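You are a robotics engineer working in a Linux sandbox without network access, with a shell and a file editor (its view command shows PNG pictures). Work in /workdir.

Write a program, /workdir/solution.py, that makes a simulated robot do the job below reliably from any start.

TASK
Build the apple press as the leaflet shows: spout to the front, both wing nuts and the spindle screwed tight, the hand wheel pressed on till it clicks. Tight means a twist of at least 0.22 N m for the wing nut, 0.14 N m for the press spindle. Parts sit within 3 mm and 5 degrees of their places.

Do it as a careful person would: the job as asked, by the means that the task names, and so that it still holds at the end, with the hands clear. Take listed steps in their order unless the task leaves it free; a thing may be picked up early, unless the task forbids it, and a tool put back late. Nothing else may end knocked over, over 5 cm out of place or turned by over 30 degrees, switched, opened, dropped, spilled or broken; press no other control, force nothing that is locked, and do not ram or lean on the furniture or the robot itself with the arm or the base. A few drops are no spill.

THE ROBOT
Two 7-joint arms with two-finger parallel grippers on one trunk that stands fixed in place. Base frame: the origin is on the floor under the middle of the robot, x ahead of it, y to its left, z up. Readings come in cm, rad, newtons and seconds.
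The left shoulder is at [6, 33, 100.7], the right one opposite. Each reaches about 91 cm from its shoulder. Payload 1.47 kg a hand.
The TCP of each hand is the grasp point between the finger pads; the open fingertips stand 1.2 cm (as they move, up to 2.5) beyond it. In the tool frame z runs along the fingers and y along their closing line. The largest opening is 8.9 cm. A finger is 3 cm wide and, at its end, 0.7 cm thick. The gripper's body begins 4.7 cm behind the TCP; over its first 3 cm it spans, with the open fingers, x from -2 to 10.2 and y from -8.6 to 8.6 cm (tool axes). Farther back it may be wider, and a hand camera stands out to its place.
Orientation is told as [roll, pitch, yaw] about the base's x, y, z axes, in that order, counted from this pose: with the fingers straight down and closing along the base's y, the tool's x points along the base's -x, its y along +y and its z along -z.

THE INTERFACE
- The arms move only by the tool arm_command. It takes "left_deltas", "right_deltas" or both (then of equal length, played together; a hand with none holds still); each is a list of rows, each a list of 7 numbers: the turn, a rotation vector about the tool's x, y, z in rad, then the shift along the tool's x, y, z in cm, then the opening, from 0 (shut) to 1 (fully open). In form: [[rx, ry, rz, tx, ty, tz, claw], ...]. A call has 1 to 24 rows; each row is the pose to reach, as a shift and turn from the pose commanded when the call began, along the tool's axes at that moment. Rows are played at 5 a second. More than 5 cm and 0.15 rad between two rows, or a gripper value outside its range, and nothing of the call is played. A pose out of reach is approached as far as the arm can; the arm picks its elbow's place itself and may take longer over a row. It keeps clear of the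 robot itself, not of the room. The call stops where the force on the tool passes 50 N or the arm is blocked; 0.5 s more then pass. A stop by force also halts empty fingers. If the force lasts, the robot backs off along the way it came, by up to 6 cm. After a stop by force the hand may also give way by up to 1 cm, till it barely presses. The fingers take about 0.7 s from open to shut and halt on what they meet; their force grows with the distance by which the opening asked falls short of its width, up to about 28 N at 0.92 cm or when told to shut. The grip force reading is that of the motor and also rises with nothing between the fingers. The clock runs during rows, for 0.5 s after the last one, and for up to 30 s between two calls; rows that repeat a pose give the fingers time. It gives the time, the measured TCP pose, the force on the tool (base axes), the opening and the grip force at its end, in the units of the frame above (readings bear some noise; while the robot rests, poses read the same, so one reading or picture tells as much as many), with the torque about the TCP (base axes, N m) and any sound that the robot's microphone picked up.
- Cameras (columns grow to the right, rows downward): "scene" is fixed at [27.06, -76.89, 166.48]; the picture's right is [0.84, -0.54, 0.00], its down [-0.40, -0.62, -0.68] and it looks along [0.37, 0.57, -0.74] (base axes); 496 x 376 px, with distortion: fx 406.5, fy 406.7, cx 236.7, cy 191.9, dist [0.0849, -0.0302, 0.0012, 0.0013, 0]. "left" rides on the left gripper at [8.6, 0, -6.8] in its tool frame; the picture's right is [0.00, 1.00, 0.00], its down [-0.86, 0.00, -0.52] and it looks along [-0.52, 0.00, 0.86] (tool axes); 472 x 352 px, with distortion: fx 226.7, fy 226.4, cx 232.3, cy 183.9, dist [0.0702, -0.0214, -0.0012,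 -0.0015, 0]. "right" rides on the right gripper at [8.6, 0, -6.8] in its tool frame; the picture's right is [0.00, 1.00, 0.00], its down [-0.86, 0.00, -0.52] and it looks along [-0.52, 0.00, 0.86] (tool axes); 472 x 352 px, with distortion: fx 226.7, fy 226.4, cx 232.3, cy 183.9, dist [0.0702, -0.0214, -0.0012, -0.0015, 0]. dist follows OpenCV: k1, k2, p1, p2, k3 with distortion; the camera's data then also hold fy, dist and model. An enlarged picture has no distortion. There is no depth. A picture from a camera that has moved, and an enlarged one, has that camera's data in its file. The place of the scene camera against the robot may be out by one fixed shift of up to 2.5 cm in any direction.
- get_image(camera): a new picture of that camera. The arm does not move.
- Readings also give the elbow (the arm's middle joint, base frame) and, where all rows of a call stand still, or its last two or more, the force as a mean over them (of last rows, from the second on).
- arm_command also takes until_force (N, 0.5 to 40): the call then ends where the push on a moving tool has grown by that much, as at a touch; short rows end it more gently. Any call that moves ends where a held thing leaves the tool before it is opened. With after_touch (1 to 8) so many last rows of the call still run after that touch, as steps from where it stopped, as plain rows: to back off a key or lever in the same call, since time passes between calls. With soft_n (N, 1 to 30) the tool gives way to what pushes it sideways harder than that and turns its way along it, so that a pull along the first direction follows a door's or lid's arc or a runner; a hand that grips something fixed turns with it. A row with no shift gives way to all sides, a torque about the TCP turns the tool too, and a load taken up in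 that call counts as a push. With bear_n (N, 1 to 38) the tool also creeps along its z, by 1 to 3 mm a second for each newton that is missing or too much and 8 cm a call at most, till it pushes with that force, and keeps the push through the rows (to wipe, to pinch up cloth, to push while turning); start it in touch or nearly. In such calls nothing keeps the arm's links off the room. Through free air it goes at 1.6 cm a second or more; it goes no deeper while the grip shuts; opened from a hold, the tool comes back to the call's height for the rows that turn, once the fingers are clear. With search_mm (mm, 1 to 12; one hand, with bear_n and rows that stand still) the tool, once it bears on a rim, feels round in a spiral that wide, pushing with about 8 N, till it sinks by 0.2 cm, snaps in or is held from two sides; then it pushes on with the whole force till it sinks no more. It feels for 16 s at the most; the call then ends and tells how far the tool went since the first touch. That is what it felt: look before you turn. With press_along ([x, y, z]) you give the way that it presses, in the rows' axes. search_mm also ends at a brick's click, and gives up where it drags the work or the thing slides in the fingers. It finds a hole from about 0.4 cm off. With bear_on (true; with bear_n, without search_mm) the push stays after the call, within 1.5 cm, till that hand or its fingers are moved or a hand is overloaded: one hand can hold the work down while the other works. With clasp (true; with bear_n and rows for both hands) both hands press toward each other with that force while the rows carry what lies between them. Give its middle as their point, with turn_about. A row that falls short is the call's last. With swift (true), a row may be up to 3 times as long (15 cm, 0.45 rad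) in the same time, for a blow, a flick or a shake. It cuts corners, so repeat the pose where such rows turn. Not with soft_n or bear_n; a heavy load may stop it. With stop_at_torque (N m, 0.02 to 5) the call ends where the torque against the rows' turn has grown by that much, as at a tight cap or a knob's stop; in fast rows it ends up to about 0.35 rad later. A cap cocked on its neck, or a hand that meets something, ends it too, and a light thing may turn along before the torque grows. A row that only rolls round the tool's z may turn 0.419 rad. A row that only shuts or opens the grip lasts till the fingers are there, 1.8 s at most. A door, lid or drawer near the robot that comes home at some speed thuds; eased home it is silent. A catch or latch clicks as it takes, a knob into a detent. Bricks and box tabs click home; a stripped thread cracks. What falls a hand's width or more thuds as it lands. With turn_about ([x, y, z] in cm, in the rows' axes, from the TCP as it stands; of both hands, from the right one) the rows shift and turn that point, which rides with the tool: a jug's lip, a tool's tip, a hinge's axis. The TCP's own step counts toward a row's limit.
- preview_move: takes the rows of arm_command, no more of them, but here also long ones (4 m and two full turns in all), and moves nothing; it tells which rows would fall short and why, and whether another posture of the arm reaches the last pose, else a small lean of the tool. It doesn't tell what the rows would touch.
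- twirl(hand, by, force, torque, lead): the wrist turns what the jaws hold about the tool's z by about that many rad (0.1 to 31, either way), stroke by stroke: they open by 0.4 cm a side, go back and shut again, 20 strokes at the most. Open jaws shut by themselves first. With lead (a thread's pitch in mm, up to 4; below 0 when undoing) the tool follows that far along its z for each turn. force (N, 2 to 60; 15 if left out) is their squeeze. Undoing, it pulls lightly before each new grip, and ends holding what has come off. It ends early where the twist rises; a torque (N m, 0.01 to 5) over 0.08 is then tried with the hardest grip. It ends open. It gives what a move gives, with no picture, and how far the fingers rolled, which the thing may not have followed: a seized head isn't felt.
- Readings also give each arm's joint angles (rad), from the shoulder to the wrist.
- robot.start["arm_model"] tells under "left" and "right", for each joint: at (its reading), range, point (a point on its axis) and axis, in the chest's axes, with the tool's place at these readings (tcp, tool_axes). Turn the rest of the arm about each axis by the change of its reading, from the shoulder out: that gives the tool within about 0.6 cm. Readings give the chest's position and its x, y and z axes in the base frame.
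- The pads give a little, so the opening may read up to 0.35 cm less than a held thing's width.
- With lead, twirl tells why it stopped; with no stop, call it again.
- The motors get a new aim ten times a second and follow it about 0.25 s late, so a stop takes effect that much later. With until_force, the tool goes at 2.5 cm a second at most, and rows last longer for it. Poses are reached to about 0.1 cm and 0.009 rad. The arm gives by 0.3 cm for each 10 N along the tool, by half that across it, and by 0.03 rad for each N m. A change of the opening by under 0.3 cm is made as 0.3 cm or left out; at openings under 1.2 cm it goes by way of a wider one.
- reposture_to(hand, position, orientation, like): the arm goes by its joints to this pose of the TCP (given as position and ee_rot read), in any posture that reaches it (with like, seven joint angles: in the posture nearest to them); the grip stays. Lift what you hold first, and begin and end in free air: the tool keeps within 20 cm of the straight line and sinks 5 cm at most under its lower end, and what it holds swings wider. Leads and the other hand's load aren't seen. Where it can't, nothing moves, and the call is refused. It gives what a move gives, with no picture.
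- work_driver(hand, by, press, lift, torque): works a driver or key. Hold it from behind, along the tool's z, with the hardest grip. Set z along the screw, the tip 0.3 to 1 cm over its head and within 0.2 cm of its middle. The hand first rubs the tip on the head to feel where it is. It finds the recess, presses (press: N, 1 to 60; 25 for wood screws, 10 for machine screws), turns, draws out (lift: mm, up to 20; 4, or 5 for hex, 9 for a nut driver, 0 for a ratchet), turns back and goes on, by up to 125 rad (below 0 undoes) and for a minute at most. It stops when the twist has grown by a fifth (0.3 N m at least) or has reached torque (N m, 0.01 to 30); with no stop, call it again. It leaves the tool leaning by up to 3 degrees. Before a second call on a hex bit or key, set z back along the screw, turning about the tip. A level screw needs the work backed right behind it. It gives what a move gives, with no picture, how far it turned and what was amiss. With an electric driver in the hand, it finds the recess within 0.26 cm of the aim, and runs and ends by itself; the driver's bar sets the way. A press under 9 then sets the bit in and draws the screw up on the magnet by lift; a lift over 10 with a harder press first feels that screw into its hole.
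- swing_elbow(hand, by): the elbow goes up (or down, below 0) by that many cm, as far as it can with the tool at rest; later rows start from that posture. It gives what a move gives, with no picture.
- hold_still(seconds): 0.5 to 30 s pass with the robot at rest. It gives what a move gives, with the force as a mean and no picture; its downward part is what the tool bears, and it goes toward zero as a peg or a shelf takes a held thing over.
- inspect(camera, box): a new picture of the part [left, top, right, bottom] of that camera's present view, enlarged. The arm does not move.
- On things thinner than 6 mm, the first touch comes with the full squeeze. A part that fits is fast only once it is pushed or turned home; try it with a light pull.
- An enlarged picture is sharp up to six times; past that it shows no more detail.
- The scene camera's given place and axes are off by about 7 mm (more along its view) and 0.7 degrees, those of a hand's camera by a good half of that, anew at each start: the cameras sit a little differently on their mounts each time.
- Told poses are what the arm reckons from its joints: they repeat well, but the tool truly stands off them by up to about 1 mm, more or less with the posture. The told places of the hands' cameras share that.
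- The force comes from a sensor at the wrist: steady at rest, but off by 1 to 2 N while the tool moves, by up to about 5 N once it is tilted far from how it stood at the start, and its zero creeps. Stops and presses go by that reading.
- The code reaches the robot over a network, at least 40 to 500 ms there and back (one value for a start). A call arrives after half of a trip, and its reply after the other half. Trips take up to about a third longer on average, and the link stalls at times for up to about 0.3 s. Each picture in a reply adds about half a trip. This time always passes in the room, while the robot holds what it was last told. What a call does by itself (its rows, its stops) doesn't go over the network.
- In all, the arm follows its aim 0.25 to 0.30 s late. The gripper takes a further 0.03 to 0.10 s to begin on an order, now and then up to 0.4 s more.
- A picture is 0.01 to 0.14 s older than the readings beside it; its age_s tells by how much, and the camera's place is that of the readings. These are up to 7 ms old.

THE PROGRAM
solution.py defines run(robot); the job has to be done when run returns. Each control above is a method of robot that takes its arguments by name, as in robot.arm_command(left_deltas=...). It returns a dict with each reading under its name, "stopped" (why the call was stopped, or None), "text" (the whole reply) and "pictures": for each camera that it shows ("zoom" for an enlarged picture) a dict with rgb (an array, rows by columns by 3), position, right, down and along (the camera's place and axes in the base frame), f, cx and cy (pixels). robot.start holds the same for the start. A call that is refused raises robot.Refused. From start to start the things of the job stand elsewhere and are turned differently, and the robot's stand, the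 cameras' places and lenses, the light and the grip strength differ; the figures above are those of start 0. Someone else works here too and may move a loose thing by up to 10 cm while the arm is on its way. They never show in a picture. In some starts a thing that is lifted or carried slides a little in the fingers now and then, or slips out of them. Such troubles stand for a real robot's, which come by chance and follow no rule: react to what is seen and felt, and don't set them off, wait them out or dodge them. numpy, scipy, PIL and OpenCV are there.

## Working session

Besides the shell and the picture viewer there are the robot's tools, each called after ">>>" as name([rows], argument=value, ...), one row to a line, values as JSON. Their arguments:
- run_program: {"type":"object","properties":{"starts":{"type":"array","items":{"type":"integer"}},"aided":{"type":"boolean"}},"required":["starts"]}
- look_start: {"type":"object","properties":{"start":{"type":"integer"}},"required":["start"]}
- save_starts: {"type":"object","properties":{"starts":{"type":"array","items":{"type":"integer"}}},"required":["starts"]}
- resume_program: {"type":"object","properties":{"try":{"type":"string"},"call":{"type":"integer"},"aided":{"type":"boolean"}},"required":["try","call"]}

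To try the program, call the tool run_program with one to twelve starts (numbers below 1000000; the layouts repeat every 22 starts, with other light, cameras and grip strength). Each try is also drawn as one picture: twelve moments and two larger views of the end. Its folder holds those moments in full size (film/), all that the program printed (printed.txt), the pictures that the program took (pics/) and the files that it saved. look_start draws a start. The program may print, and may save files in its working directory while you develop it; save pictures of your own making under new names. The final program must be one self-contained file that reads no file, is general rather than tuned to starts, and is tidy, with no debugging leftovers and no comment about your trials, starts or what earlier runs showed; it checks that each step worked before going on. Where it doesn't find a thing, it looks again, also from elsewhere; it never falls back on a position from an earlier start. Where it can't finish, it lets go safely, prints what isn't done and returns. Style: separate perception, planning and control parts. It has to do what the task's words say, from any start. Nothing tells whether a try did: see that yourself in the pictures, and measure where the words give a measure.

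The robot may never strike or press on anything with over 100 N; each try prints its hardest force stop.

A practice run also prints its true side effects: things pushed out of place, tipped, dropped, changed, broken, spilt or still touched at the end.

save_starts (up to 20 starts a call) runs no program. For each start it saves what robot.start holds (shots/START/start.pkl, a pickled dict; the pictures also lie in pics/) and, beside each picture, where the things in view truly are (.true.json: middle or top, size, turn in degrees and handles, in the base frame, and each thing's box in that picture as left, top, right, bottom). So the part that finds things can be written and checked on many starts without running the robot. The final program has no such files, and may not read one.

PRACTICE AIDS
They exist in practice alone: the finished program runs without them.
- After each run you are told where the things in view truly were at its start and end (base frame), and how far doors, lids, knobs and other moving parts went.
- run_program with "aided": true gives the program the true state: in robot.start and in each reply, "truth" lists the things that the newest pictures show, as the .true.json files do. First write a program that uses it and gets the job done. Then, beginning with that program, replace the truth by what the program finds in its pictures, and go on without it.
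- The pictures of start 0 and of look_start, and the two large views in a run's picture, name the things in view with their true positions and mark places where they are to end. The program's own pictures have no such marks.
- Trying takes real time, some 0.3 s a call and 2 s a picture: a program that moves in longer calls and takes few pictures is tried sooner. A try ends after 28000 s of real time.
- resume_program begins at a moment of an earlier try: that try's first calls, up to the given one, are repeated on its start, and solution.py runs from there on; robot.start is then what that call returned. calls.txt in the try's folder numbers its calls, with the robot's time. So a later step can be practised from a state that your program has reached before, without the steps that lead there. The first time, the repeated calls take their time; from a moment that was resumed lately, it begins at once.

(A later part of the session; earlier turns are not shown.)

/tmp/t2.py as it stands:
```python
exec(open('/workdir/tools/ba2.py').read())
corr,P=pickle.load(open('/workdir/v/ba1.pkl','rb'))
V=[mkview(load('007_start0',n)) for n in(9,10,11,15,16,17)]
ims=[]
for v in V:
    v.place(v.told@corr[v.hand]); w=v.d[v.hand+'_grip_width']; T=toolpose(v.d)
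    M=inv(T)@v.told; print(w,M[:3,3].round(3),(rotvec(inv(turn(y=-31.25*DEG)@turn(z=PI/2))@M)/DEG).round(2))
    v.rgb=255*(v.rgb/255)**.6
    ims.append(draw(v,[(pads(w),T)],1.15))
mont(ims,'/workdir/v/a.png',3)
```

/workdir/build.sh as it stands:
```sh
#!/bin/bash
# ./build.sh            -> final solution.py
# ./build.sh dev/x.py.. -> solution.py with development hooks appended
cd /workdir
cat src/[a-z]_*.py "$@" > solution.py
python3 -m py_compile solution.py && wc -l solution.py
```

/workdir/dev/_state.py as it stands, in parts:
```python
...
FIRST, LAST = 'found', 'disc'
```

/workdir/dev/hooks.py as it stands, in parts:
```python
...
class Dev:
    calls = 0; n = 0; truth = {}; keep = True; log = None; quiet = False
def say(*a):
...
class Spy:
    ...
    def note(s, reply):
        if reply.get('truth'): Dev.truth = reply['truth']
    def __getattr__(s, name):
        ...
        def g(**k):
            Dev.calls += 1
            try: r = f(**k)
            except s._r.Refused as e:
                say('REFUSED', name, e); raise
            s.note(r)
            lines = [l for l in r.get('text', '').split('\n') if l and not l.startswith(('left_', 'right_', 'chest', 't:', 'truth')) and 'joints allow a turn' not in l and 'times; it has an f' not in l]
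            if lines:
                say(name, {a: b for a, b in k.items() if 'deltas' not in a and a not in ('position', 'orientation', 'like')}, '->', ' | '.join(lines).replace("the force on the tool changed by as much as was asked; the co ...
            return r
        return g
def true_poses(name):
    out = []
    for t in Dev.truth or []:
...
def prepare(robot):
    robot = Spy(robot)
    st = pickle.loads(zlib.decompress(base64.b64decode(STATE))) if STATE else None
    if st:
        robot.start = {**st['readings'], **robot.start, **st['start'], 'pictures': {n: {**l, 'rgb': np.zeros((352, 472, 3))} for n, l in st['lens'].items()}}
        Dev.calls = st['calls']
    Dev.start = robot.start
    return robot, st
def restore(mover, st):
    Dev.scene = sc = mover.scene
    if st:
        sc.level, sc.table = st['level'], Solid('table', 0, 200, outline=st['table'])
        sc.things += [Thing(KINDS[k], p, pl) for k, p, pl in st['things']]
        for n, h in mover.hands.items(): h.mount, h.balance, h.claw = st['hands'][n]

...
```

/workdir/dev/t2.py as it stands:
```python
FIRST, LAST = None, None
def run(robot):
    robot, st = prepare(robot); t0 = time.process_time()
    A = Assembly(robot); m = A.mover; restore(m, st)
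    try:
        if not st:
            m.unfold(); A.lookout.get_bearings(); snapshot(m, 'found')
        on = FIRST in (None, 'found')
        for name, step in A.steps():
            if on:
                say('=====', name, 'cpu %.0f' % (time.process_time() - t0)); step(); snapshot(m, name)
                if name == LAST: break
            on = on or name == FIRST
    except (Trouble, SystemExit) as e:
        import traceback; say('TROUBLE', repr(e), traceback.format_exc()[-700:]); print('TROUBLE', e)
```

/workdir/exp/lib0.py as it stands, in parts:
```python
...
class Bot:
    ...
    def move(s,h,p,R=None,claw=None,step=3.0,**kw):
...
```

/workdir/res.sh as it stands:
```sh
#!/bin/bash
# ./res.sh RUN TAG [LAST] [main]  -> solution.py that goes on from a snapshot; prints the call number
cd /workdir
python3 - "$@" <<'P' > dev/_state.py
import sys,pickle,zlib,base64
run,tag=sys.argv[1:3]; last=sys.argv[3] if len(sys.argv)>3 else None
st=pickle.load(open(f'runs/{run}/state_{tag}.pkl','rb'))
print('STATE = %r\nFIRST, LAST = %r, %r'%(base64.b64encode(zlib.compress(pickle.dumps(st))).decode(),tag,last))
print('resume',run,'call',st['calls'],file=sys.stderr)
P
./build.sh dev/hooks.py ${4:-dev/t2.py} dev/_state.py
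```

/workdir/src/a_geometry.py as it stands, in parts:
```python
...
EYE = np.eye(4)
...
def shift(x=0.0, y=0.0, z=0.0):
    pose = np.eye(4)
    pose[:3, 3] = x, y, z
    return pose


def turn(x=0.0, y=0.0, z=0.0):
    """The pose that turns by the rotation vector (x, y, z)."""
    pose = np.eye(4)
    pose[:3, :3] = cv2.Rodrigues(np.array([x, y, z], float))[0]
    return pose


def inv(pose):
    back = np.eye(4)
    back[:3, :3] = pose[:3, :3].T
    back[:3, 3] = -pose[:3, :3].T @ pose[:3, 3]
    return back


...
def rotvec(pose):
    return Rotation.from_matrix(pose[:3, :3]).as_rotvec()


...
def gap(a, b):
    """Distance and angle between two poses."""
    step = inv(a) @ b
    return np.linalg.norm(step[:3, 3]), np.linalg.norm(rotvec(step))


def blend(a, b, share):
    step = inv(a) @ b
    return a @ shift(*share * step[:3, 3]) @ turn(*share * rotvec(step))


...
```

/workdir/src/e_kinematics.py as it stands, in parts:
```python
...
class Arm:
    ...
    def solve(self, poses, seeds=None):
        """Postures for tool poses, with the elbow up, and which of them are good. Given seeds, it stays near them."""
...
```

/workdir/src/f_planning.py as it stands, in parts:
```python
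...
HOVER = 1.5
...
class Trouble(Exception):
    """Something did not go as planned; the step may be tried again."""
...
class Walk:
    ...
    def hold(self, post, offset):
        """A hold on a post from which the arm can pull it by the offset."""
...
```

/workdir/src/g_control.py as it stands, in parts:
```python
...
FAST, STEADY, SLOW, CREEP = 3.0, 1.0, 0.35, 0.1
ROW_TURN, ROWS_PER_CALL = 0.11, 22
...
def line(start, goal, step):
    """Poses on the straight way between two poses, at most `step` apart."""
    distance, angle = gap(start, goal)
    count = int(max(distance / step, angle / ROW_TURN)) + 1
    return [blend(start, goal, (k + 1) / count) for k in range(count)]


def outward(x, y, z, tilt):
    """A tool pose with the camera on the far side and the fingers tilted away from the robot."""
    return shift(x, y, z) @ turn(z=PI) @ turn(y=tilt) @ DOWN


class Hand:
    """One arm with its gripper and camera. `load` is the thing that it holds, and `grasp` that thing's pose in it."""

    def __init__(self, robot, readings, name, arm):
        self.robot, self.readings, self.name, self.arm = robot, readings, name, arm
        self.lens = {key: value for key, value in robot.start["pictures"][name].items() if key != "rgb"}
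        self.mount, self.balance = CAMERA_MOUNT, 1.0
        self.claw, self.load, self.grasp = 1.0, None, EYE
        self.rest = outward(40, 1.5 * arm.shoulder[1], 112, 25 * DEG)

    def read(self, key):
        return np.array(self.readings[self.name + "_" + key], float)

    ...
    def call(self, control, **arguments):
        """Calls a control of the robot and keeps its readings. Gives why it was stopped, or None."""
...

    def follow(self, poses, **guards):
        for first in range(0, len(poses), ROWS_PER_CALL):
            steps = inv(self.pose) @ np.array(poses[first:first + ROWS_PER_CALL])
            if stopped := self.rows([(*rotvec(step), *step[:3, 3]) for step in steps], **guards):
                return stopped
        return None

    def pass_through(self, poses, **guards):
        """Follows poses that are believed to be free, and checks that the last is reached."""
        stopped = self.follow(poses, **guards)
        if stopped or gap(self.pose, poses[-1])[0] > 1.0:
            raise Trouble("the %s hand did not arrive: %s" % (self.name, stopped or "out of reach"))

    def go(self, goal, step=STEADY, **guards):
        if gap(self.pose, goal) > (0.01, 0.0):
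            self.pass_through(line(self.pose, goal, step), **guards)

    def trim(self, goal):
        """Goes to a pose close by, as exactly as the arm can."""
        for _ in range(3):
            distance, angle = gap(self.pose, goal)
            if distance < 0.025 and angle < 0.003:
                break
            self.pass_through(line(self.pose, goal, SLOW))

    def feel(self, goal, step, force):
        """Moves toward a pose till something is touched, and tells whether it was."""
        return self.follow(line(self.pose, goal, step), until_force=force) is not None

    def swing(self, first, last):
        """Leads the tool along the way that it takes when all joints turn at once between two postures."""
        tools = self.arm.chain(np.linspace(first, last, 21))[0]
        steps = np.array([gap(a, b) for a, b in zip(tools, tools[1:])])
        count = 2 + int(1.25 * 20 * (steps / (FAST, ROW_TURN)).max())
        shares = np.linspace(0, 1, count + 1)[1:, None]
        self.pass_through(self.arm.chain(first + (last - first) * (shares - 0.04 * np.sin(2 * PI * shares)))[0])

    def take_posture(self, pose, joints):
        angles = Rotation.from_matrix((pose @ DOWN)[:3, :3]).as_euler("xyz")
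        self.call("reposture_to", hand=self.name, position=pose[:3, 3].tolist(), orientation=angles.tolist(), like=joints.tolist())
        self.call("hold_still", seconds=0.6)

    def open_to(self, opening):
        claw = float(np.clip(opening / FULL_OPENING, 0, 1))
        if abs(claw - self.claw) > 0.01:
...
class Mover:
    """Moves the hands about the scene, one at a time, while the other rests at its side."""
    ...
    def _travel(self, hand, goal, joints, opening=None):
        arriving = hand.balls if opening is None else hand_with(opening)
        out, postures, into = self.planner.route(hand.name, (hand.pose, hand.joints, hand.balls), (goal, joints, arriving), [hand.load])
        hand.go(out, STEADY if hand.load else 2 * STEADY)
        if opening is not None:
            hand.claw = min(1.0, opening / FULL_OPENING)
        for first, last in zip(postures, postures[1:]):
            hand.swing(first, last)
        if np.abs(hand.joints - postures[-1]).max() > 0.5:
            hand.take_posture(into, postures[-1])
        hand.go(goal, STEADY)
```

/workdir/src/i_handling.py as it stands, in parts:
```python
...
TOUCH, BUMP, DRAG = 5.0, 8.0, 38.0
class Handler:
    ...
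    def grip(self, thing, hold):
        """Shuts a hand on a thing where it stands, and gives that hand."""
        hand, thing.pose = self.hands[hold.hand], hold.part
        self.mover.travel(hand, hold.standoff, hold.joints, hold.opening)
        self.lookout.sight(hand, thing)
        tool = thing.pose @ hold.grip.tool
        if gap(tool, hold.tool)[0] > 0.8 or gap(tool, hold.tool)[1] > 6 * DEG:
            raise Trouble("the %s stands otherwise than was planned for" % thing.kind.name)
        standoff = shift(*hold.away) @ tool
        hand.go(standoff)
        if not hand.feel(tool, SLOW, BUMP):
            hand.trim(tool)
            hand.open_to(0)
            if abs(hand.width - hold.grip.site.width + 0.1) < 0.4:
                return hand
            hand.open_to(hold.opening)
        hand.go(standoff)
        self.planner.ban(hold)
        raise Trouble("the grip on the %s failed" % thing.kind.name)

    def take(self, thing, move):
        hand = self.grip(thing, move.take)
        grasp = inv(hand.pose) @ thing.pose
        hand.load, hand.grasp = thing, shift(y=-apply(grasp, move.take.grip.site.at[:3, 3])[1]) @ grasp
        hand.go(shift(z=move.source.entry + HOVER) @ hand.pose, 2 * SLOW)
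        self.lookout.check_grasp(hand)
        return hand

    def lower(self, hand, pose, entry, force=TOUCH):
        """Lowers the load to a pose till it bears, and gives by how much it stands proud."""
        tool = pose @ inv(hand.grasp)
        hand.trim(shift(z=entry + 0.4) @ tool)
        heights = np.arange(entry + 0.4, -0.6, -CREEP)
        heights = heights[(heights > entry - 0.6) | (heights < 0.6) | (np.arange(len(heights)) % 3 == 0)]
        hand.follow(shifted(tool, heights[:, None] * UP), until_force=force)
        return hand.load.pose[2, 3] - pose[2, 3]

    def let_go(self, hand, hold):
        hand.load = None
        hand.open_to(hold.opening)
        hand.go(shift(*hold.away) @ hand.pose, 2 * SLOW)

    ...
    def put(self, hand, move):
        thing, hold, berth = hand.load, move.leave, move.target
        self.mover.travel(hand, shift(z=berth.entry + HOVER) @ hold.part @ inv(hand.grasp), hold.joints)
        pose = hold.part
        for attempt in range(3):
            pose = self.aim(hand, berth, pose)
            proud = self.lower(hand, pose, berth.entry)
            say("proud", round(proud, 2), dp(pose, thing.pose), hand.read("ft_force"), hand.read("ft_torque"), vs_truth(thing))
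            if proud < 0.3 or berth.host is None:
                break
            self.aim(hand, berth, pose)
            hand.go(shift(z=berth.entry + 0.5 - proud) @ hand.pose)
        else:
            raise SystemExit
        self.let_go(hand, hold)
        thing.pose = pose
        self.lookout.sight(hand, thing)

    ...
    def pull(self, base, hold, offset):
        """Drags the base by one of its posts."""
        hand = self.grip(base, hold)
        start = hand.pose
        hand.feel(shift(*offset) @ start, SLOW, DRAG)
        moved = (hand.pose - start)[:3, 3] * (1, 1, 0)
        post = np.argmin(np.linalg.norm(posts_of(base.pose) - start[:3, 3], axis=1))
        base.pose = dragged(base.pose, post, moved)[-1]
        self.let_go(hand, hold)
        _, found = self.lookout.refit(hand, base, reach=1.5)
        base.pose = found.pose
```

```bash
cd /workdir && python3 - <<'E'
p='/workdir/dev/hooks.py'; s=open(p).read()
s=s.replace('''            s.note(r)
            lines''','''            s.note(r)
            h = k.get('hand') or ('left' if 'left_deltas' in k else 'right' if 'right_deltas' in k else None)
            if h:
                if Dev.full is None: Dev.full = open('full.txt', 'w')
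                rows = k.get(h + '_deltas')
                Dev.full.write('[%d] t%.1f %s %s %s -> %s %s w%s F%s T%s g%s\\n' % (Dev.calls, r['t'], h[0], name[:4], ('n%d %s' % (len(rows), np.round(rows[-1], 3))) if rows else '', r[h + '_position'], r[h + '_ee_rot'], r[h + '_grip_width'], r[h + '_ft_force'], r[h + '_ft_torque'], r[h + '_gripper_force'])); Dev.full.flush()
            lines''')
s=s.replace("quiet = False","full = None")
open(p,'w').write(s)
E
./res.sh 009_start4 found disc
```

```text
2240 solution.pyresume 009_start4 call 116
```

>>> resume_program(try="009_start4", call=116, aided=true)

```text
start 4: the program ran to its end; ended at 454 s after 64 calls; force stops 0; side effects: none; picture: runs/012_start4/film.png
truly, at the start (base frame, cm): apple press base middle [72.5, -18.5, 82.9], turned 0.0 degrees; juice pan middle [82.3, 7.8, 75.2], turned -96.0 degrees; basket disc middle [79.3, -40.0, 75.6], turned -84.0 degrees; basket stave middle [57.0, 19.8, 78.3], turned -97.0 degrees; basket stave middle [56.5, 15.2, 78.3], turned -97.0 degrees; basket stave middle [55.9, 10.6, 78.3], turned -97.0 degrees; basket stave middle [55.4, 6.1, 78.3], turned -97.0 degrees; basket stave middle [63.4, 19.0, 78.3], turned -97.0 degrees; basket stave middle [62.8, 14.4, 78.3], turned -97.0 degrees; basket stave middle [62.3, 9.9, 78.3], turned -97.0 degrees; basket stave middle [61.7, 5.3, 78.3], turned -97.0 degrees; basket hoop middle [79.2, -60.4, 74.8], turned -108.0 degrees; pressing plate middle [73.3, 29.3, 77.1], turned 94.0 degrees; cross beam middle [52.8, -21.8, 75.6], turned -91.0 degrees; brass spacer middle [61.7, -39.5, 76.0], turned 14.0 degrees; brass spacer middle [65.0, -69.5, 76.0], turned -24.0 degrees
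truly, at the end (base frame, cm): apple press base middle [67.8, -17.7, 82.9], turned -22.0 degrees; juice pan middle [82.3, 7.8, 75.2], turned -96.0 degrees; basket disc middle [79.3, -40.0, 75.6], turned -84.0 degrees; basket stave middle [57.0, 19.8, 78.3], turned -97.0 degrees; basket stave middle [56.5, 15.2, 78.3], turned -97.0 degrees; basket stave middle [55.9, 10.6, 78.3], turned -97.0 degrees; basket stave middle [55.4, 6.1, 78.3], turned -97.0 degrees; basket stave middle [63.4, 19.0, 78.3], turned -97.0 degrees; basket stave middle [62.8, 14.4, 78.3], turned -97.0 degrees; basket stave middle [62.3, 9.9, 78.3], turned -97.0 degrees; basket stave middle [61.7, 5.3, 78.3], turned -97.0 degrees; basket hoop middle [79.2, -60.4, 74.8], turned -108.0 degrees; pressing plate middle [73.3, 29.3, 77.1], turned 94.0 degrees; cross beam middle [64.1, 40.0, 75.6], turned 0.0 degrees; brass spacer middle [61.7, -39.5, 76.0], turned 14.0 degrees; brass spacer middle [65.0, -69.5, 76.0], turned -24.0 degrees
TROUBLE the left hand did not arrive: out of reach
```

```bash
cd /workdir && sed -n '/^.124/,/^.131/p;/^.151/,/^.160/p;/^.172/,$p' runs/012_start4/full.txt | tr -s ' ' | cut -c1-200
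```

```text
[124] t308.9 l arm_ n3 [-0.006 -0.004 0.003 0.005 0.007 0.012 0.653] -> [52.9, -20.99, 81.76] [0.005, 0.127, 1.543] w5.85 F[0.5, 0.3, 0.0] T[-0.05, 0.08, -0.01] g0.1
[125] t313.2 l arm_ n17 [ 0.006 0.004 -0.004 0.013 -0.012 5.021 0.653] -> [52.86, -21.64, 76.77] [0.002, 0.136, 1.552] w5.85 F[0.2, 0.3, 0.2] T[-0.04, 0.03, 0.0] g0.1
[126] t314.8 l arm_ n3 [ 0.001 -0.005 0.005 -0. -0.009 -0.011 0.653] -> [52.85, -21.65, 76.76] [-0.004, 0.126, 1.541] w5.85 F[0.2, 0.4, 0.1] T[-0.04, 0.05, 0.0] g0.0
[127] t316.3 l arm_ n3 [-0.003 0.005 -0.006 -0.009 -0.018 -0.023 0.653] -> [52.91, -21.68, 76.77] [0.003, 0.136, 1.552] w5.85 F[0.5, 0.4, 0.0] T[-0.05, 0.07, -0.01] g0.0
[128] t317.8 l arm_ n3 [ 0.002 -0.005 0.005 -0.039 0.042 -0.017 0.653] -> [52.85, -21.61, 76.81] [-0.005, 0.126, 1.541] w5.85 F[0.3, 0.3, 0.2] T[-0.03, 0.06, -0.01] g0.1
[129] t319.5 l arm_ n3 [0. 0. 0. 0. 0. 0. 0.] -> [52.84, -21.61, 76.79] [-0.004, 0.126, 1.543] w3.39 F[-0.3, 0.6, 0.5] T[0.03, 0.0, 0.06] g27.7
[130] t321.4 l arm_ n5 [ 0. 0. 0. 0.189 -0.006 -1.488 0. ] -> [52.86, -21.61, 78.28] [-0.003, 0.124, 1.541] w3.39 F[0.3, 0.3, -5.2] T[-0.03, 0.05, -0.01] g27.9
[132] t328.7 l arm_ n17 [ 0. 0. 0. -6.038 6.634 -10.749 0. ] -> [46.4, -14.1, 88.13] [-0.003, 0.124, 1.541] w3.39 F[0.4, 0.4, -5.1] T[-0.05, 0.07, 0.0] g28.1
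[133] t334.5 l arm_ n24 [ 0.171 -0.019 -1.385 -47.158 -16.796 -5.53 0. ] -> [64.43, 32.96, 87.7] [-0.009, 0.108, 2.936] w3.39 F[0.4, 0.3, -5.1] T[-0.03, 0.08, 0.0] g27.5
[134] t336.6 l arm_ n6 [ 0.019 0.018 -0.2 -1.969 -6.766 -0.746 0. ] -> [63.82, 39.99, 88.25] [-0.005, 0.133, 3.14] w3.39 F[0.3, 0.2, -5.1] T[-0.03, 0.07, -0.01] g27.9
[135] t339.9 l arm_ n12 [-0.001 -0.006 0.003 -1.333 0.046 9.87 0. ] -> [63.79, 39.92, 78.27] [-0.004, 0.126, 3.14] w3.39 F[0.3, 0.4, -5.0] T[-0.05, 0.07, -0.01] g27.6
[137] t342.8 l arm_ n6 [-0. 0.002 0.002 -0.124 -0.066 1.074 0. ] -> [63.82, 40.04, 77.17] [-0.004, 0.126, 3.14] w3.39 F[0.3, 0.2, -4.9] T[-0.03, 0.06, 0.0] g27.9
[138] t344.2 l arm_ n3 [-0. 0.002 0.002 -0.016 0.049 -0.022 0. ] -> [63.83, 40.04, 77.21] [-0.003, 0.124, 3.132] w3.39 F[0.1, 0.2, -4.9] T[-0.02, 0.05, 0.0] g28.2
[139] t345.7 l arm_ n3 [ 0.002 0.004 -0.006 -0.03 0.05 0.017 0. ] -> [63.7, 39.92, 77.24] [-0.005, 0.132, 3.14] w3.39 F[0.4, 0.3, -4.9] T[-0.03, 0.09, 0.0] g28.0
[140] t348.2 l arm_ n12 [-0.001 -0.004 0.002 -0.024 -0.066 0.956 0. ] -> [63.88, 39.94, 76.79] [-0.003, 0.127, 3.14] w3.39 F[0.3, 0.2, -2.7] T[-0.04, 0.03, 0.03] g27.6
[141] t349.9 l arm_ n3 [0. 0. 0. 0. 0. 0. 0.653] -> [63.86, 39.94, 76.78] [-0.003, 0.127, 3.14] w5.77 F[0.4, 0.1, 0.3] T[-0.01, 0.08, 0.0] g0.0
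[142] t352.8 l arm_ n10 [ 0. 0. 0. -0.019 -0.014 -5. 0.653] -> [63.16, 39.98, 81.73] [-0.003, 0.127, 3.14] w5.81 F[0.3, 0.1, 0.0] T[0.0, 0.06, 0.0] g0.1
[144] t355.9 l arm_ n5 [ 0. 0. 0. 0.507 -0.012 -3.968 0.653] -> [63.17, 40.0, 85.79] [-0.004, 0.129, 3.14] w5.81 F[0.2, 0.2, 0.0] T[-0.02, 0.04, 0.0] g0.0
[145] t361.2 l arm_ n22 [ -0.004 0.307 -0.002 -19.62 -9.592 -28.936 0.653] -> [40.08, 49.7, 111.91] [0.003, 0.437, 3.138] w5.81 F[0.3, 0.3, 0.1] T[-0.03, 0.07, -0.02] g0.1
[146] t362.6 l arm_ n3 [ 0.005 -0.001 -0.003 -0.034 0.187 -0.115 0.653] -> [40.0, 49.55, 111.99] [0.003, 0.437, 3.138] w5.81 F[0.3, 0.3, 0.0] T[-0.03, 0.07, -0.02] g0.0
[147] t368.8 r arm_ n24 [ -0.238 -0.017 0.368 23.81 -15.169 22.209 0.473] -> [70.97, -34.25, 102.03] [0.066, 0.426, 2.735] w4.17 F[-0.2, 0.7, -0.4] T[-0.08, -0.07, -0.02] g0.0
[148] t372.3 r arm_ n13 [ 0.017 0.094 0.099 -5.061 -18.735 9.195 0.473] -> [77.84, -17.52, 90.47] [-0.004, 0.525, 2.625] w4.17 F[-0.3, 1.0, -0.4] T[-0.12, -0.08, -0.05] g0.1
[149] t374.5 r arm_ n7 [-0.003 -0.001 -0.002 0.402 -1.874 3.522 0.473] -> [80.6, -16.86, 87.62] [-0.002, 0.525, 2.625] w4.17 F[0.0, 0.9, 0.0] T[-0.09, -0.02, -0.04] g0.0
[151] t376.8 r arm_ n3 [-0.001 -0.001 -0.002 0.063 0.032 0.024 0.473] -> [80.61, -16.96, 87.62] [-0.002, 0.525, 2.625] w4.17 F[-0.5, 1.3, -0.1] T[-0.15, -0.08, -0.05] g0.1
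[151] t376.8 r arm_ n3 [-0.001 -0.001 -0.002 0.063 0.032 0.024 0.473] -> [80.61, -16.96, 87.62] [-0.002, 0.525, 2.625] w4.17 F[-0.5, 1.3, -0.1] T[-0.15, -0.08, -0.05] g0.1
[152] t381.1 r arm_ n17 [-0.001 -0.001 -0.002 0.005 -0.045 4.995 0.473] -> [82.82, -18.18, 83.34] [0.002, 0.52, 2.63] w4.17 F[-0.4, 1.0, -0.3] T[-0.12, -0.08, -0.03] g0.0
[152] t381.1 r arm_ n17 [-0.001 -0.001 -0.002 0.005 -0.045 4.995 0.473] -> [82.82, -18.18, 83.34] [0.002, 0.52, 2.63] w4.17 F[-0.4, 1.0, -0.3] T[-0.12, -0.08, -0.03] g0.0
[153] t382.6 r arm_ n3 [ 0. 0.004 0.003 -0.033 -0.025 0.026 0.473] -> [82.81, -18.18, 83.33] [0.002, 0.52, 2.632] w4.17 F[-0.6, 1.1, -0.3] T[-0.14, -0.11, -0.04] g0.0
[153] t382.6 r arm_ n3 [ 0. 0.004 0.003 -0.033 -0.025 0.026 0.473] -> [82.81, -18.18, 83.33] [0.002, 0.52, 2.632] w4.17 F[-0.6, 1.1, -0.3] T[-0.14, -0.11, -0.04] g0.0
[154] t384.1 r arm_ n3 [-0.001 0.004 0.004 -0.021 -0.03 0.022 0.473] -> [82.82, -18.1, 83.22] [0.002, 0.525, 2.625] w4.17 F[-0.2, 1.2, -0.7] T[-0.17, -0.1, -0.06] g0.1
[154] t384.1 r arm_ n3 [-0.001 0.004 0.004 -0.021 -0.03 0.022 0.473] -> [82.82, -18.1, 83.22] [0.002, 0.525, 2.625] w4.17 F[-0.2, 1.2, -0.7] T[-0.17, -0.1, -0.06] g0.1
[155] t385.6 r arm_ n3 [ 0.003 -0.001 -0.002 0.061 0.045 -0.058 0.473] -> [82.85, -18.12, 83.3] [0.002, 0.527, 2.625] w4.17 F[-0.3, 0.9, -0.6] T[-0.12, -0.1, -0.05] g0.1
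[155] t385.6 r arm_ n3 [ 0.003 -0.001 -0.002 0.061 0.045 -0.058 0.473] -> [82.85, -18.12, 83.3] [0.002, 0.527, 2.625] w4.17 F[-0.3, 0.9, -0.6] T[-0.12, -0.1, -0.05] g0.1
[156] t387.3 r arm_ n3 [0. 0. 0. 0. 0. 0. 0.] -> [82.86, -18.21, 83.3] [0.002, 0.527, 2.623] w1.76 F[1.2, -0.2, -0.4] T[-0.24, -0.07, -0.14] g27.5
[156] t387.3 r arm_ n3 [0. 0. 0. 0. 0. 0. 0.] -> [82.86, -18.21, 83.3] [0.002, 0.527, 2.623] w1.76 F[1.2, -0.2, -0.4] T[-0.24, -0.07, -0.14] g27.5
[157] t392.9 r arm_ n23 [ 0. 0. 0. -2.362 6.447 -1.362 0. ] -> [77.85, -21.97, 83.38] [-0.013, 0.538, 2.628] w1.79 F[16.3, 5.4, -0.4] T[-0.15, -0.43, -0.02] g27.7
[157] t392.9 r arm_ n23 [ 0. 0. 0. -2.362 6.447 -1.362 0. ] -> [77.85, -21.97, 83.38] [-0.013, 0.538, 2.628] w1.79 F[16.3, 5.4, -0.4] T[-0.15, -0.43, -0.02] g27.7
[158] t395.1 r arm_ n3 [0. 0. 0. 0. 0. 0. 0.473] -> [77.85, -21.96, 83.38] [-0.011, 0.538, 2.63] w4.17 F[0.0, 1.3, -0.2] T[-0.14, -0.05, -0.07] g0.1
[158] t395.1 r arm_ n3 [0. 0. 0. 0. 0. 0. 0.473] -> [77.85, -21.96, 83.38] [-0.011, 0.538, 2.63] w4.17 F[0.0, 1.3, -0.2] T[-0.14, -0.05, -0.07] g0.1
[159] t398.0 r arm_ n10 [ 0. 0. 0. 0.072 -0.062 -4.999 0.473] -> [75.19, -21.19, 87.63] [0.0, 0.527, 2.627] w4.17 F[-0.1, 0.9, -0.4] T[-0.1, -0.06, -0.05] g0.0
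[159] t398.0 r arm_ n10 [ 0. 0. 0. 0.072 -0.062 -4.999 0.473] -> [75.19, -21.19, 87.63] [0.0, 0.527, 2.627] w4.17 F[-0.1, 0.9, -0.4] T[-0.1, -0.06, -0.05] g0.0
[161] t400.6 r arm_ n3 [ 0. 0. 0. -0.236 0.893 -1.774 0.473] -> [73.74, -21.44, 89.08] [0.0, 0.527, 2.627] w4.17 F[-0.3, 1.0, -0.3] T[-0.12, -0.09, -0.05] g0.1
[161] t400.6 r arm_ n3 [ 0. 0. 0. -0.236 0.893 -1.774 0.473] -> [73.74, -21.44, 89.08] [0.0, 0.527, 2.627] w4.17 F[-0.3, 1.0, -0.3] T[-0.12, -0.09, -0.05] g0.1
[162] t406.2 r arm_ n24 [ 0.077 -0.18 -0.286 3.916 35.526 -20.763 0.473] -> [50.18, -48.89, 108.99] [0.059, 0.339, 2.941] w4.17 F[-0.6, 0.9, -0.6] T[-0.11, -0.13, -0.02] g0.0
[162] t406.2 r arm_ n24 [ 0.077 -0.18 -0.286 3.916 35.526 -20.763 0.473] -> [50.18, -48.89, 108.99] [0.059, 0.339, 2.941] w4.17 F[-0.6, 0.9, -0.6] T[-0.11, -0.13, -0.02] g0.0
[163] t409.5 r arm_ n12 [ 0.135 0.102 -0.183 -8.295 2.969 -5.951 0.473] -> [39.98, -49.46, 111.99] [-0.004, 0.436, 3.134] w4.17 F[0.0, 1.1, 0.5] T[-0.13, 0.01, -0.07] g0.1
[163] t409.5 r arm_ n12 [ 0.135 0.102 -0.183 -8.295 2.969 -5.951 0.473] -> [39.98, -49.46, 111.99] [-0.004, 0.436, 3.134] w4.17 F[0.0, 1.1, 0.5] T[-0.13, 0.01, -0.07] g0.1
[164] t411.0 r arm_ n3 [-0.001 0. -0.007 0.023 0.027 -0.001 0.473] -> [39.99, -49.47, 111.99] [-0.003, 0.436, -3.14] w4.17 F[0.1, 1.1, 0.1] T[-0.12, 0.01, -0.06] g0.0
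[164] t411.0 r arm_ n3 [-0.001 0. -0.007 0.023 0.027 -0.001 0.473] -> [39.99, -49.47, 111.99] [-0.003, 0.436, -3.14] w4.17 F[0.1, 1.1, 0.1] T[-0.12, 0.01, -0.06] g0.0
[165] t417.3 l arm_ n24 [ 0.004 -0.022 0.099 15.525 21.136 14.996 0.473] -> [60.36, 28.36, 104.93] [-0.047, 0.41, 3.034] w4.17 F[0.2, 0.2, 0.1] T[-0.03, 0.06, -0.02] g0.0
[165] t417.3 l arm_ n24 [ 0.004 -0.022 0.099 15.525 21.136 14.996 0.473] -> [60.36, 28.36, 104.93] [-0.047, 0.41, 3.034] w4.17 F[0.2, 0.2, 0.1] T[-0.03, 0.06, -0.02] g0.0
[166] t423.0 l arm_ n24 [-0.163 0.114 0.248 -6.671 43.215 11.877 0.473] -> [55.29, -13.95, 89.53] [-0.012, 0.519, 2.752] w4.21 F[0.2, 0.4, 0.2] T[-0.05, 0.07, -0.04] g0.1
[166] t423.0 l arm_ n24 [-0.163 0.114 0.248 -6.671 43.215 11.877 0.473] -> [55.29, -13.95, 89.53] [-0.012, 0.519, 2.752] w4.21 F[0.2, 0.4, 0.2] T[-0.05, 0.07, -0.04] g0.1
[167] t424.6 l arm_ n4 [-0.022 0.005 0.018 -1.317 3.23 0.735 0.473] -> [53.35, -16.57, 88.18] [-0.002, 0.522, 2.731] w4.21 F[0.4, 0.4, 0.3] T[-0.03, 0.1, -0.03] g0.0
[167] t424.6 l arm_ n4 [-0.022 0.005 0.018 -1.317 3.23 0.735 0.473] -> [53.35, -16.57, 88.18] [-0.002, 0.522, 2.731] w4.21 F[0.4, 0.4, 0.3] T[-0.03, 0.1, -0.03] g0.0
[168] t426.4 l repo -> [53.37, -16.63, 88.23] [0.002, 0.525, 2.735] w4.21 F[0.2, 0.3, 0.1] T[-0.04, 0.07, -0.03] g0.0
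[168] t426.4 l repo -> [53.37, -16.63, 88.23] [0.002, 0.525, 2.735] w4.21 F[0.2, 0.3, 0.1] T[-0.04, 0.07, -0.03] g0.0
[170] t429.8 l arm_ n5 [ 0. -0.001 0.003 1.254 0.801 1.363 0.473] -> [54.67, -18.1, 87.62] [0.0, 0.524, 2.726] w4.21 F[0.3, 0.5, 0.1] T[-0.06, 0.08, -0.04] g0.0
[170] t429.8 l arm_ n5 [ 0. -0.001 0.003 1.254 0.801 1.363 0.473] -> [54.67, -18.1, 87.62] [0.0, 0.524, 2.726] w4.21 F[0.3, 0.5, 0.1] T[-0.06, 0.08, -0.04] g0.0
[172] t432.1 l arm_ n3 [ 0.001 -0. -0.002 -0.102 -0.039 -0.071 0.473] -> [54.59, -18.0, 87.66] [0.0, 0.523, 2.735] w4.17 F[0.4, 0.6, 0.2] T[-0.07, 0.1, -0.06] g0.0
[172] t432.1 l arm_ n3 [ 0.001 -0. -0.002 -0.102 -0.039 -0.071 0.473] -> [54.59, -18.0, 87.66] [0.0, 0.523, 2.735] w4.17 F[0.4, 0.6, 0.2] T[-0.07, 0.1, -0.06] g0.0
[172] t432.1 l arm_ n3 [ 0.001 -0. -0.002 -0.102 -0.039 -0.071 0.473] -> [54.59, -18.0, 87.66] [0.0, 0.523, 2.735] w4.17 F[0.4, 0.6, 0.2] T[-0.07, 0.1, -0.06] g0.0
[173] t436.4 l arm_ n17 [-0.003 0.001 0.006 -0.021 0.028 5.02 0.473] -> [56.84, -18.97, 83.32] [0.0, 0.522, 2.726] w4.21 F[0.3, 0.4, 0.2] T[-0.05, 0.08, -0.04] g0.1
[173] t436.4 l arm_ n17 [-0.003 0.001 0.006 -0.021 0.028 5.02 0.473] -> [56.84, -18.97, 83.32] [0.0, 0.522, 2.726] w4.21 F[0.3, 0.4, 0.2] T[-0.05, 0.08, -0.04] g0.1
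[173] t436.4 l arm_ n17 [-0.003 0.001 0.006 -0.021 0.028 5.02 0.473] -> [56.84, -18.97, 83.32] [0.0, 0.522, 2.726] w4.21 F[0.3, 0.4, 0.2] T[-0.05, 0.08, -0.04] g0.1
[174] t437.8 l arm_ n3 [ 0.001 0.002 -0.002 0.025 0.027 0.037 0.473] -> [56.87, -19.07, 83.31] [0.0, 0.522, 2.726] w4.21 F[0.3, 0.5, 0.3] T[-0.06, 0.09, -0.05] g0.1
[174] t437.8 l arm_ n3 [ 0.001 0.002 -0.002 0.025 0.027 0.037 0.473] -> [56.87, -19.07, 83.31] [0.0, 0.522, 2.726] w4.21 F[0.3, 0.5, 0.3] T[-0.06, 0.09, -0.05] g0.1
[174] t437.8 l arm_ n3 [ 0.001 0.002 -0.002 0.025 0.027 0.037 0.473] -> [56.87, -19.07, 83.31] [0.0, 0.522, 2.726] w4.21 F[0.3, 0.5, 0.3] T[-0.06, 0.09, -0.05] g0.1
[175] t439.3 l arm_ n3 [ 0.001 0.002 -0.002 -0.029 -0.052 -0.006 0.473] -> [56.85, -18.96, 83.3] [0.0, 0.522, 2.726] w4.21 F[0.3, 0.4, 0.2] T[-0.04, 0.08, -0.04] g0.1
[175] t439.3 l arm_ n3 [ 0.001 0.002 -0.002 -0.029 -0.052 -0.006 0.473] -> [56.85, -18.96, 83.3] [0.0, 0.522, 2.726] w4.21 F[0.3, 0.4, 0.2] T[-0.04, 0.08, -0.04] g0.1
[175] t439.3 l arm_ n3 [ 0.001 0.002 -0.002 -0.029 -0.052 -0.006 0.473] -> [56.85, -18.96, 83.3] [0.0, 0.522, 2.726] w4.21 F[0.3, 0.4, 0.2] T[-0.04, 0.08, -0.04] g0.1
[176] t440.8 l arm_ n3 [ 0.001 0.002 -0.002 0.03 0.04 0.017 0.473] -> [56.85, -19.07, 83.27] [-0.004, 0.526, 2.73] w4.21 F[0.2, 0.4, 0.3] T[-0.05, 0.08, -0.03] g0.0
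[176] t440.8 l arm_ n3 [ 0.001 0.002 -0.002 0.03 0.04 0.017 0.473] -> [56.85, -19.07, 83.27] [-0.004, 0.526, 2.73] w4.21 F[0.2, 0.4, 0.3] T[-0.05, 0.08, -0.03] g0.0
[176] t440.8 l arm_ n3 [ 0.001 0.002 -0.002 0.03 0.04 0.017 0.473] -> [56.85, -19.07, 83.27] [-0.004, 0.526, 2.73] w4.21 F[0.2, 0.4, 0.3] T[-0.05, 0.08, -0.03] g0.0
[177] t442.6 l arm_ n3 [0. 0. 0. 0. 0. 0. 0.] -> [56.87, -19.02, 83.28] [-0.002, 0.526, 2.731] w1.76 F[0.3, 1.4, 0.4] T[-0.06, 0.04, 0.19] g27.5
[177] t442.6 l arm_ n3 [0. 0. 0. 0. 0. 0. 0.] -> [56.87, -19.02, 83.28] [-0.002, 0.526, 2.731] w1.76 F[0.3, 1.4, 0.4] T[-0.06, 0.04, 0.19] g27.5
[177] t442.6 l arm_ n3 [0. 0. 0. 0. 0. 0. 0.] -> [56.87, -19.02, 83.28] [-0.002, 0.526, 2.731] w1.76 F[0.3, 1.4, 0.4] T[-0.06, 0.04, 0.19] g27.5
[178] t448.2 l arm_ n23 [ 0. 0. 0. -0.966 -6.911 -0.547 0. ] -> [57.22, -13.74, 83.1] [0.01, 0.518, 2.707] w1.79 F[-11.3, -10.8, 0.3] T[-0.01, 0.17, -0.3] g27.7
[178] t448.2 l arm_ n23 [ 0. 0. 0. -0.966 -6.911 -0.547 0. ] -> [57.22, -13.74, 83.1] [0.01, 0.518, 2.707] w1.79 F[-11.3, -10.8, 0.3] T[-0.01, 0.17, -0.3] g27.7
[178] t448.2 l arm_ n23 [ 0. 0. 0. -0.966 -6.911 -0.547 0. ] -> [57.22, -13.74, 83.1] [0.01, 0.518, 2.707] w1.79 F[-11.3, -10.8, 0.3] T[-0.01, 0.17, -0.3] g27.7
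[179] t450.3 l arm_ n3 [0. 0. 0. 0. 0. 0. 0.473] -> [57.21, -13.76, 83.1] [0.01, 0.518, 2.707] w4.17 F[0.2, 0.3, 0.2] T[-0.04, 0.07, -0.03] g0.0
[179] t450.3 l arm_ n3 [0. 0. 0. 0. 0. 0. 0.473] -> [57.21, -13.76, 83.1] [0.01, 0.518, 2.707] w4.17 F[0.2, 0.3, 0.2] T[-0.04, 0.07, -0.03] g0.0
[179] t450.3 l arm_ n3 [0. 0. 0. 0. 0. 0. 0.473] -> [57.21, -13.76, 83.1] [0.01, 0.518, 2.707] w4.17 F[0.2, 0.3, 0.2] T[-0.04, 0.07, -0.03] g0.0
[180] t453.3 l arm_ n10 [ 0. 0. 0. -0.027 0.112 -4.999 0.473] -> [56.25, -11.35, 87.63] [0.002, 0.529, 2.737] w4.17 F[0.5, 0.4, 0.1] T[-0.06, 0.1, -0.05] g0.2
[180] t453.3 l arm_ n10 [ 0. 0. 0. -0.027 0.112 -4.999 0.473] -> [56.25, -11.35, 87.63] [0.002, 0.529, 2.737] w4.17 F[0.5, 0.4, 0.1] T[-0.06, 0.1, -0.05] g0.2
[180] t453.3 l arm_ n10 [ 0. 0. 0. -0.027 0.112 -4.999 0.473] -> [56.25, -11.35, 87.63] [0.002, 0.529, 2.737] w4.17 F[0.5, 0.4, 0.1] T[-0.06, 0.1, -0.05] g0.2
```

```bash
cd /workdir && cat > dev/e1.py <<'E'
def run(robot):
    robot, st = prepare(robot)
    m = Mover(robot); restore(m, st); h = m.hands['right']
    P = outward(60, -30, 100, 0.0)
    h.take_posture(P, h.arm.solve(P)[0][0])
    aim = [P]
    def to(goal, n=1, rest=2, tag=''):
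        steps = [inv(aim[0]) @ blend(aim[0], goal, (k + 1) / n) for k in range(n)]
        rows = [[*map(float, rotvec(s)), *map(float, s[:3, 3]), 1.0] for s in steps]
        h.call('arm_command', right_deltas=rows + rows[-1:] * rest); aim[0] = goal
        e = inv(goal) @ h.pose
        print(tag, (e[:3, 3] * 100).round().astype(int), (rotvec(e) * 1000).round().astype(int), ((h.joints - q0) * 1000).round().astype(int))
    q0 = h.joints
    to(P, tag='zero'); to(P, rest=15, tag='zero long')
    for a in (2, 4, 6, 8, 10, 20, 18, 16, 14, 12, 10, 0): to(P @ turn(z=a * 0.001), tag='roll %d' % a)
    for y in (2, 4, 6, 8, 10, 20, 18, 16, 14, 12, 10, 0): to(P @ shift(y=y * 0.01), tag='y %d' % y)
    for k in range(3):
        to(P @ shift(z=-2), 6, tag='up'); to(P, 6, tag='down')
    to(P @ shift(z=-2), 6, tag='up'); to(P, 6, 15, tag='down long')
    to(P @ shift(z=-2), 6, tag='up'); to(P, 20, tag='down slow')
    for z in (1, 2, 3, 4, 5, 6): to(P @ shift(z=z * 0.3), 3, tag='z %d' % z)
E
./res.sh 009_start4 found x dev/e1.py
```

```text
2246 solution.pyresume 009_start4 call 116
```

>>> resume_program(try="009_start4", call=116)

```text
start 4: the program ran to its end; ended at 368 s after 44 calls; force stops 0; side effects: none; picture: runs/013_start4/film.png
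truly, at the start (base frame, cm): apple press base middle [72.5, -18.5, 82.9], turned 0.0 degrees; juice pan middle [82.3, 7.8, 75.2], turned -96.0 degrees; basket disc middle [79.3, -40.0, 75.6], turned -84.0 degrees; basket stave middle [57.0, 19.8, 78.3], turned -97.0 degrees; basket stave middle [56.5, 15.2, 78.3], turned -97.0 degrees; basket stave middle [55.9, 10.6, 78.3], turned -97.0 degrees; basket stave middle [55.4, 6.1, 78.3], turned -97.0 degrees; basket stave middle [63.4, 19.0, 78.3], turned -97.0 degrees; basket stave middle [62.8, 14.4, 78.3], turned -97.0 degrees; basket stave middle [62.3, 9.9, 78.3], turned -97.0 degrees; basket stave middle [61.7, 5.3, 78.3], turned -97.0 degrees; basket hoop middle [79.2, -60.4, 74.8], turned -108.0 degrees; pressing plate middle [73.3, 29.3, 77.1], turned 94.0 degrees; cross beam middle [52.8, -21.8, 75.6], turned -91.0 degrees; brass spacer middle [61.7, -39.5, 76.0], turned 14.0 degrees; brass spacer middle [65.0, -69.5, 76.0], turned -24.0 degrees
truly, at the end (base frame, cm): apple press base middle [72.5, -18.5, 82.9], turned 0.0 degrees; juice pan middle [82.3, 7.8, 75.2], turned -96.0 degrees; basket disc middle [79.3, -40.0, 75.6], turned -84.0 degrees; basket stave middle [57.0, 19.8, 78.3], turned -97.0 degrees; basket stave middle [56.5, 15.2, 78.3], turned -97.0 degrees; basket stave middle [55.9, 10.6, 78.3], turned -97.0 degrees; basket stave middle [55.4, 6.1, 78.3], turned -97.0 degrees; basket stave middle [63.4, 19.0, 78.3], turned -97.0 degrees; basket stave middle [62.8, 14.4, 78.3], turned -97.0 degrees; basket stave middle [62.3, 9.9, 78.3], turned -97.0 degrees; basket stave middle [61.7, 5.3, 78.3], turned -97.0 degrees; basket hoop middle [79.2, -60.4, 74.8], turned -108.0 degrees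; pressing plate middle [73.3, 29.3, 77.1], turned 94.0 degrees; cross beam middle [52.8, -21.8, 75.6], turned -91.0 degrees; brass spacer middle [61.7, -39.5, 76.0], turned 14.0 degrees; wing nut middle [58.2, -32.3, 75.1], turned -81.0 degrees
zero [ 3  0 -1] [ 4 -2  0] [0 0 0 0 0 0 0]
zero long [ 3  0 -1] [ 4 -2  0] [0 0 0 0 0 0 0]
roll 2 [ 3  0 -1] [ 4 -2 -2] [0 0 0 0 0 0 0]
roll 4 [ 3  0 -1] [ 4 -2 -4] [0 0 0 0 0 0 0]
roll 6 [ 3  0 -1] [ 4 -2  3] [ 0  0 -2  0  0  0  9]
roll 8 [ 3  0 -1] [ 4 -2  1] [0 0 0 0 0 0 9]
roll 10 [ 3  0 -1] [ 4 -2 -1] [0 0 0 0 0 0 9]
roll 20 [ 3  0 -1] [ 3 -2 -2] [ 1  0 -2  0  0  0 18]
roll 18 [ 3  0 -1] [ 3 -2  0] [ 1  0 -2  0  0  0 18]
roll 16 [ 3  0 -1] [ 3 -2  2] [ 1  0 -2  0  0  0 18]
roll 14 [ 3  0 -1] [ 3 -2  4] [ 1  0 -2  0  0  0 18]
roll 12 [ 3  0 -1] [ 3 -2  6] [ 1  0 -2  0  0  0 18]
roll 10 [ 3  0 -1] [ 3 -2 -1] [0 0 0 0 0 0 9]
roll 0 [ 3  0 -1] [ 3 -2  0] [0 0 0 0 0 0 0]
y 2 [ 3 -2 -1] [ 3 -2  0] [0 0 0 0 0 0 0]
y 4 [ 3 -4 -1] [ 3 -2  0] [0 0 0 0 0 0 0]
y 6 [ 3 -6 -1] [ 3 -2  0] [0 0 0 0 0 0 0]
y 8 [ 4  3 -2] [ 3 -2  0] [-2  1  0  0  0  0 -2]
y 10 [ 3  1 -3] [ 3 -2  0] [-2  1  0  0  0  0 -2]
y 20 [-5  3 -3] [ 3 -2  0] [-4 -2 -2  3  0  0 -3]
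y 18 [-5  5 -3] [ 3 -2  0] [-4 -2 -2  3  0  0 -3]
y 16 [-5  7 -3] [ 3 -2  0] [-4 -2 -2  3  0  0 -3]
y 14 [-8 -1 -3] [ 3 -2  0] [-2 -2  0  3  0 -1 -2]
y 12 [-7  1 -3] [ 3 -2  0] [-2 -2  0  3  0  0 -2]
y 10 [-7  3 -3] [ 3 -2  0] [-2 -2  0  3  0  0 -2]
y 0 [ 3  2 -1] [ 3 -2  0] [0 0 0 0 0 0 0]
up [-3  1  1] [3 0 0] [  0  -7   0 -48   0  55   2]
down [1 1 1] [ 3 -2  0] [0 0 0 1 0 0 0]
up [ 5 -1  2] [ 3 -2  0] [ -2  -4   0 -51   0  55   2]
down [ 3  0 -2] [ 3 -2  0] [-2  1  2  0  0  0  0]
up [-3  0 -1] [3 0 0] [ -2  -6   2 -49   0  56   2]
down [1 0 1] [ 3 -2  0] [-2  0  2  0  0  0  0]
up [-2  1  2] [ 3 -2  0] [ -2  -6   2 -48   0  55   2]
down long [-1  0  0] [ 3 -2  0] [-2  0  2  1  0  0  0]
up [-1  3  1] [ 3 -2  0] [ -4  -6   2 -49   0  55   2]
down slow [1 3 3] [ 3 -2  0] [-4  0  4  1  0 -1  0]
z 1 [1 2 5] [ 3 -2  0] [ -4   1   4   8   0 -10   0]
z 2 [ 2  2 -1] [ 3 -2  0] [ -4   3   4  13   0 -15   0]
z 3 [ 3  4 -2] [ 3 -2  0] [ -4   5   4  20   0 -24   0]
z 4 [-3  6  0] [ 3 -2  0] [ -4   3   4  31   0 -33   0]
z 5 [0 3 4] [ 3 -2  0] [ -4   7   4  36   0 -41   0]
z 6 [1 5 4] [ 3 -2  0] [ -4   8   4  43   0 -50   0]
```

```bash
cd /workdir
python3 - <<'E'
p='/workdir/src/g_control.py'; s=open(p).read()
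old=s[s.index("    def follow(self"):s.index("    def swing(self")]
new='''    def follow(self, poses, **guards):
        """Leads the tool through poses, one a row. Gives why it was stopped, or None."""
        for first in range(0, len(poses), ROWS_PER_CALL):
            path = np.array([self.aim, *poses[first:first + ROWS_PER_CALL]])
            stopped = self.rows([(*rotvec(step), *step[:3, 3]) for step in inv(self.aim) @ path[1:]], **guards)
            if stopped:
                way = [pose for a, b in zip(path, path[1:]) for pose in [a, *line(a, b, 0.05)]]
                self.aim = min(way, key=lambda pose: np.linalg.norm((pose - self.pose)[:3, 3])) if guards else self.pose
                return stopped
            self.aim = path[-1]
        return None

    def pass_through(self, poses):
        """Follows poses in free air, checks that the last is reached, and corrects the reckoned aim by it."""
        stopped = self.follow(poses)
        miss = inv(self.aim) @ self.pose
        shifts, angles = (error - np.clip(error, -grain, grain) for error, grain in ((miss[:3, 3], 0.08), (rotvec(miss), 0.006)))
        self.aim = self.aim @ shift(*shifts) @ turn(*angles)
        if stopped or gap(self.pose, poses[-1])[0] > 1.0:
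            raise Trouble("the %s hand did not arrive: %s" % (self.name, stopped or "out of reach"))

    def go(self, goal, step=STEADY):
        distance, angle = gap(self.aim, goal)
        if distance > 0.03 or angle > 0.003:
            self.pass_through(line(self.aim, goal, step))

    def feel(self, goal, step, force):
        """Moves toward a pose till something is touched, and tells whether it was."""
        return self.follow(line(self.aim, goal, step), until_force=force) is not None

    def relax(self):
        """Stops pushing: the aim goes to where the tool is."""
        if gap(self.aim, self.pose)[0] > 0.15:
            self.follow(line(self.aim, self.pose, SLOW))

'''
s=s.replace(old,new)
s=s.replace('''        self.call("hold_still", seconds=0.6)

    def open_to''','''        self.call("hold_still", seconds=0.6)
        self.aim = pose if gap(pose, self.pose)[0] < 0.2 else self.pose

    def open_to''')
s=s.replace('''        self.claw, self.load, self.grasp = 1.0, None, EYE
''','''        self.aim, self.claw, self.load, self.grasp = self.pose, 1.0, None, EYE
''')
s=s.replace('''"""One arm with its gripper and camera. `load` is the thing that it holds, and `grasp` that thing's pose in it."""''','''"""One arm with its gripper and camera.

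    `aim` is the pose last commanded, `load` the thing that the hand holds, and `grasp` that thing's pose in it.
    """''')
s=s.replace("(hand.pose, hand.joints, hand.balls), (goal","(hand.aim, hand.joints, hand.balls), (goal")
open(p,'w').write(s)
p='/workdir/src/i_handling.py'; s=open(p).read()
s=s.replace("            hand.trim(tool)\n","")
s=s.replace("hand.trim(shift(z=entry + 0.4) @ tool)","hand.go(shift(z=entry + 0.4) @ tool, SLOW)")
s=s.replace("hand.go(shift(z=move.source.entry + HOVER) @ hand.pose, 2 * SLOW)","hand.go(shift(z=move.source.entry + HOVER) @ hand.aim, 2 * SLOW)")
s=s.replace('''        hand.load = None
        hand.open_to(hold.opening)
        hand.go(shift(*hold.away) @ hand.pose, 2 * SLOW)''','''        hand.relax()
        hand.load = None
        hand.open_to(hold.opening)
        hand.go(shift(*hold.away) @ hand.aim, 2 * SLOW)''')
s=s.replace("hand.go(shift(z=berth.entry + 0.5 - proud) @ hand.pose)","hand.go(shift(z=berth.entry + 0.5 - proud) @ hand.aim)")
s=s.replace('''        start = hand.pose
        hand.feel(shift(*offset) @ start, SLOW, DRAG)''','''        start = hand.aim
        hand.feel(shift(*offset) @ start, SLOW, DRAG)''')
open(p,'w').write(s)
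E
./res.sh 009_start4 found disc
```

```text
2250 solution.pyresume 009_start4 call 116
```

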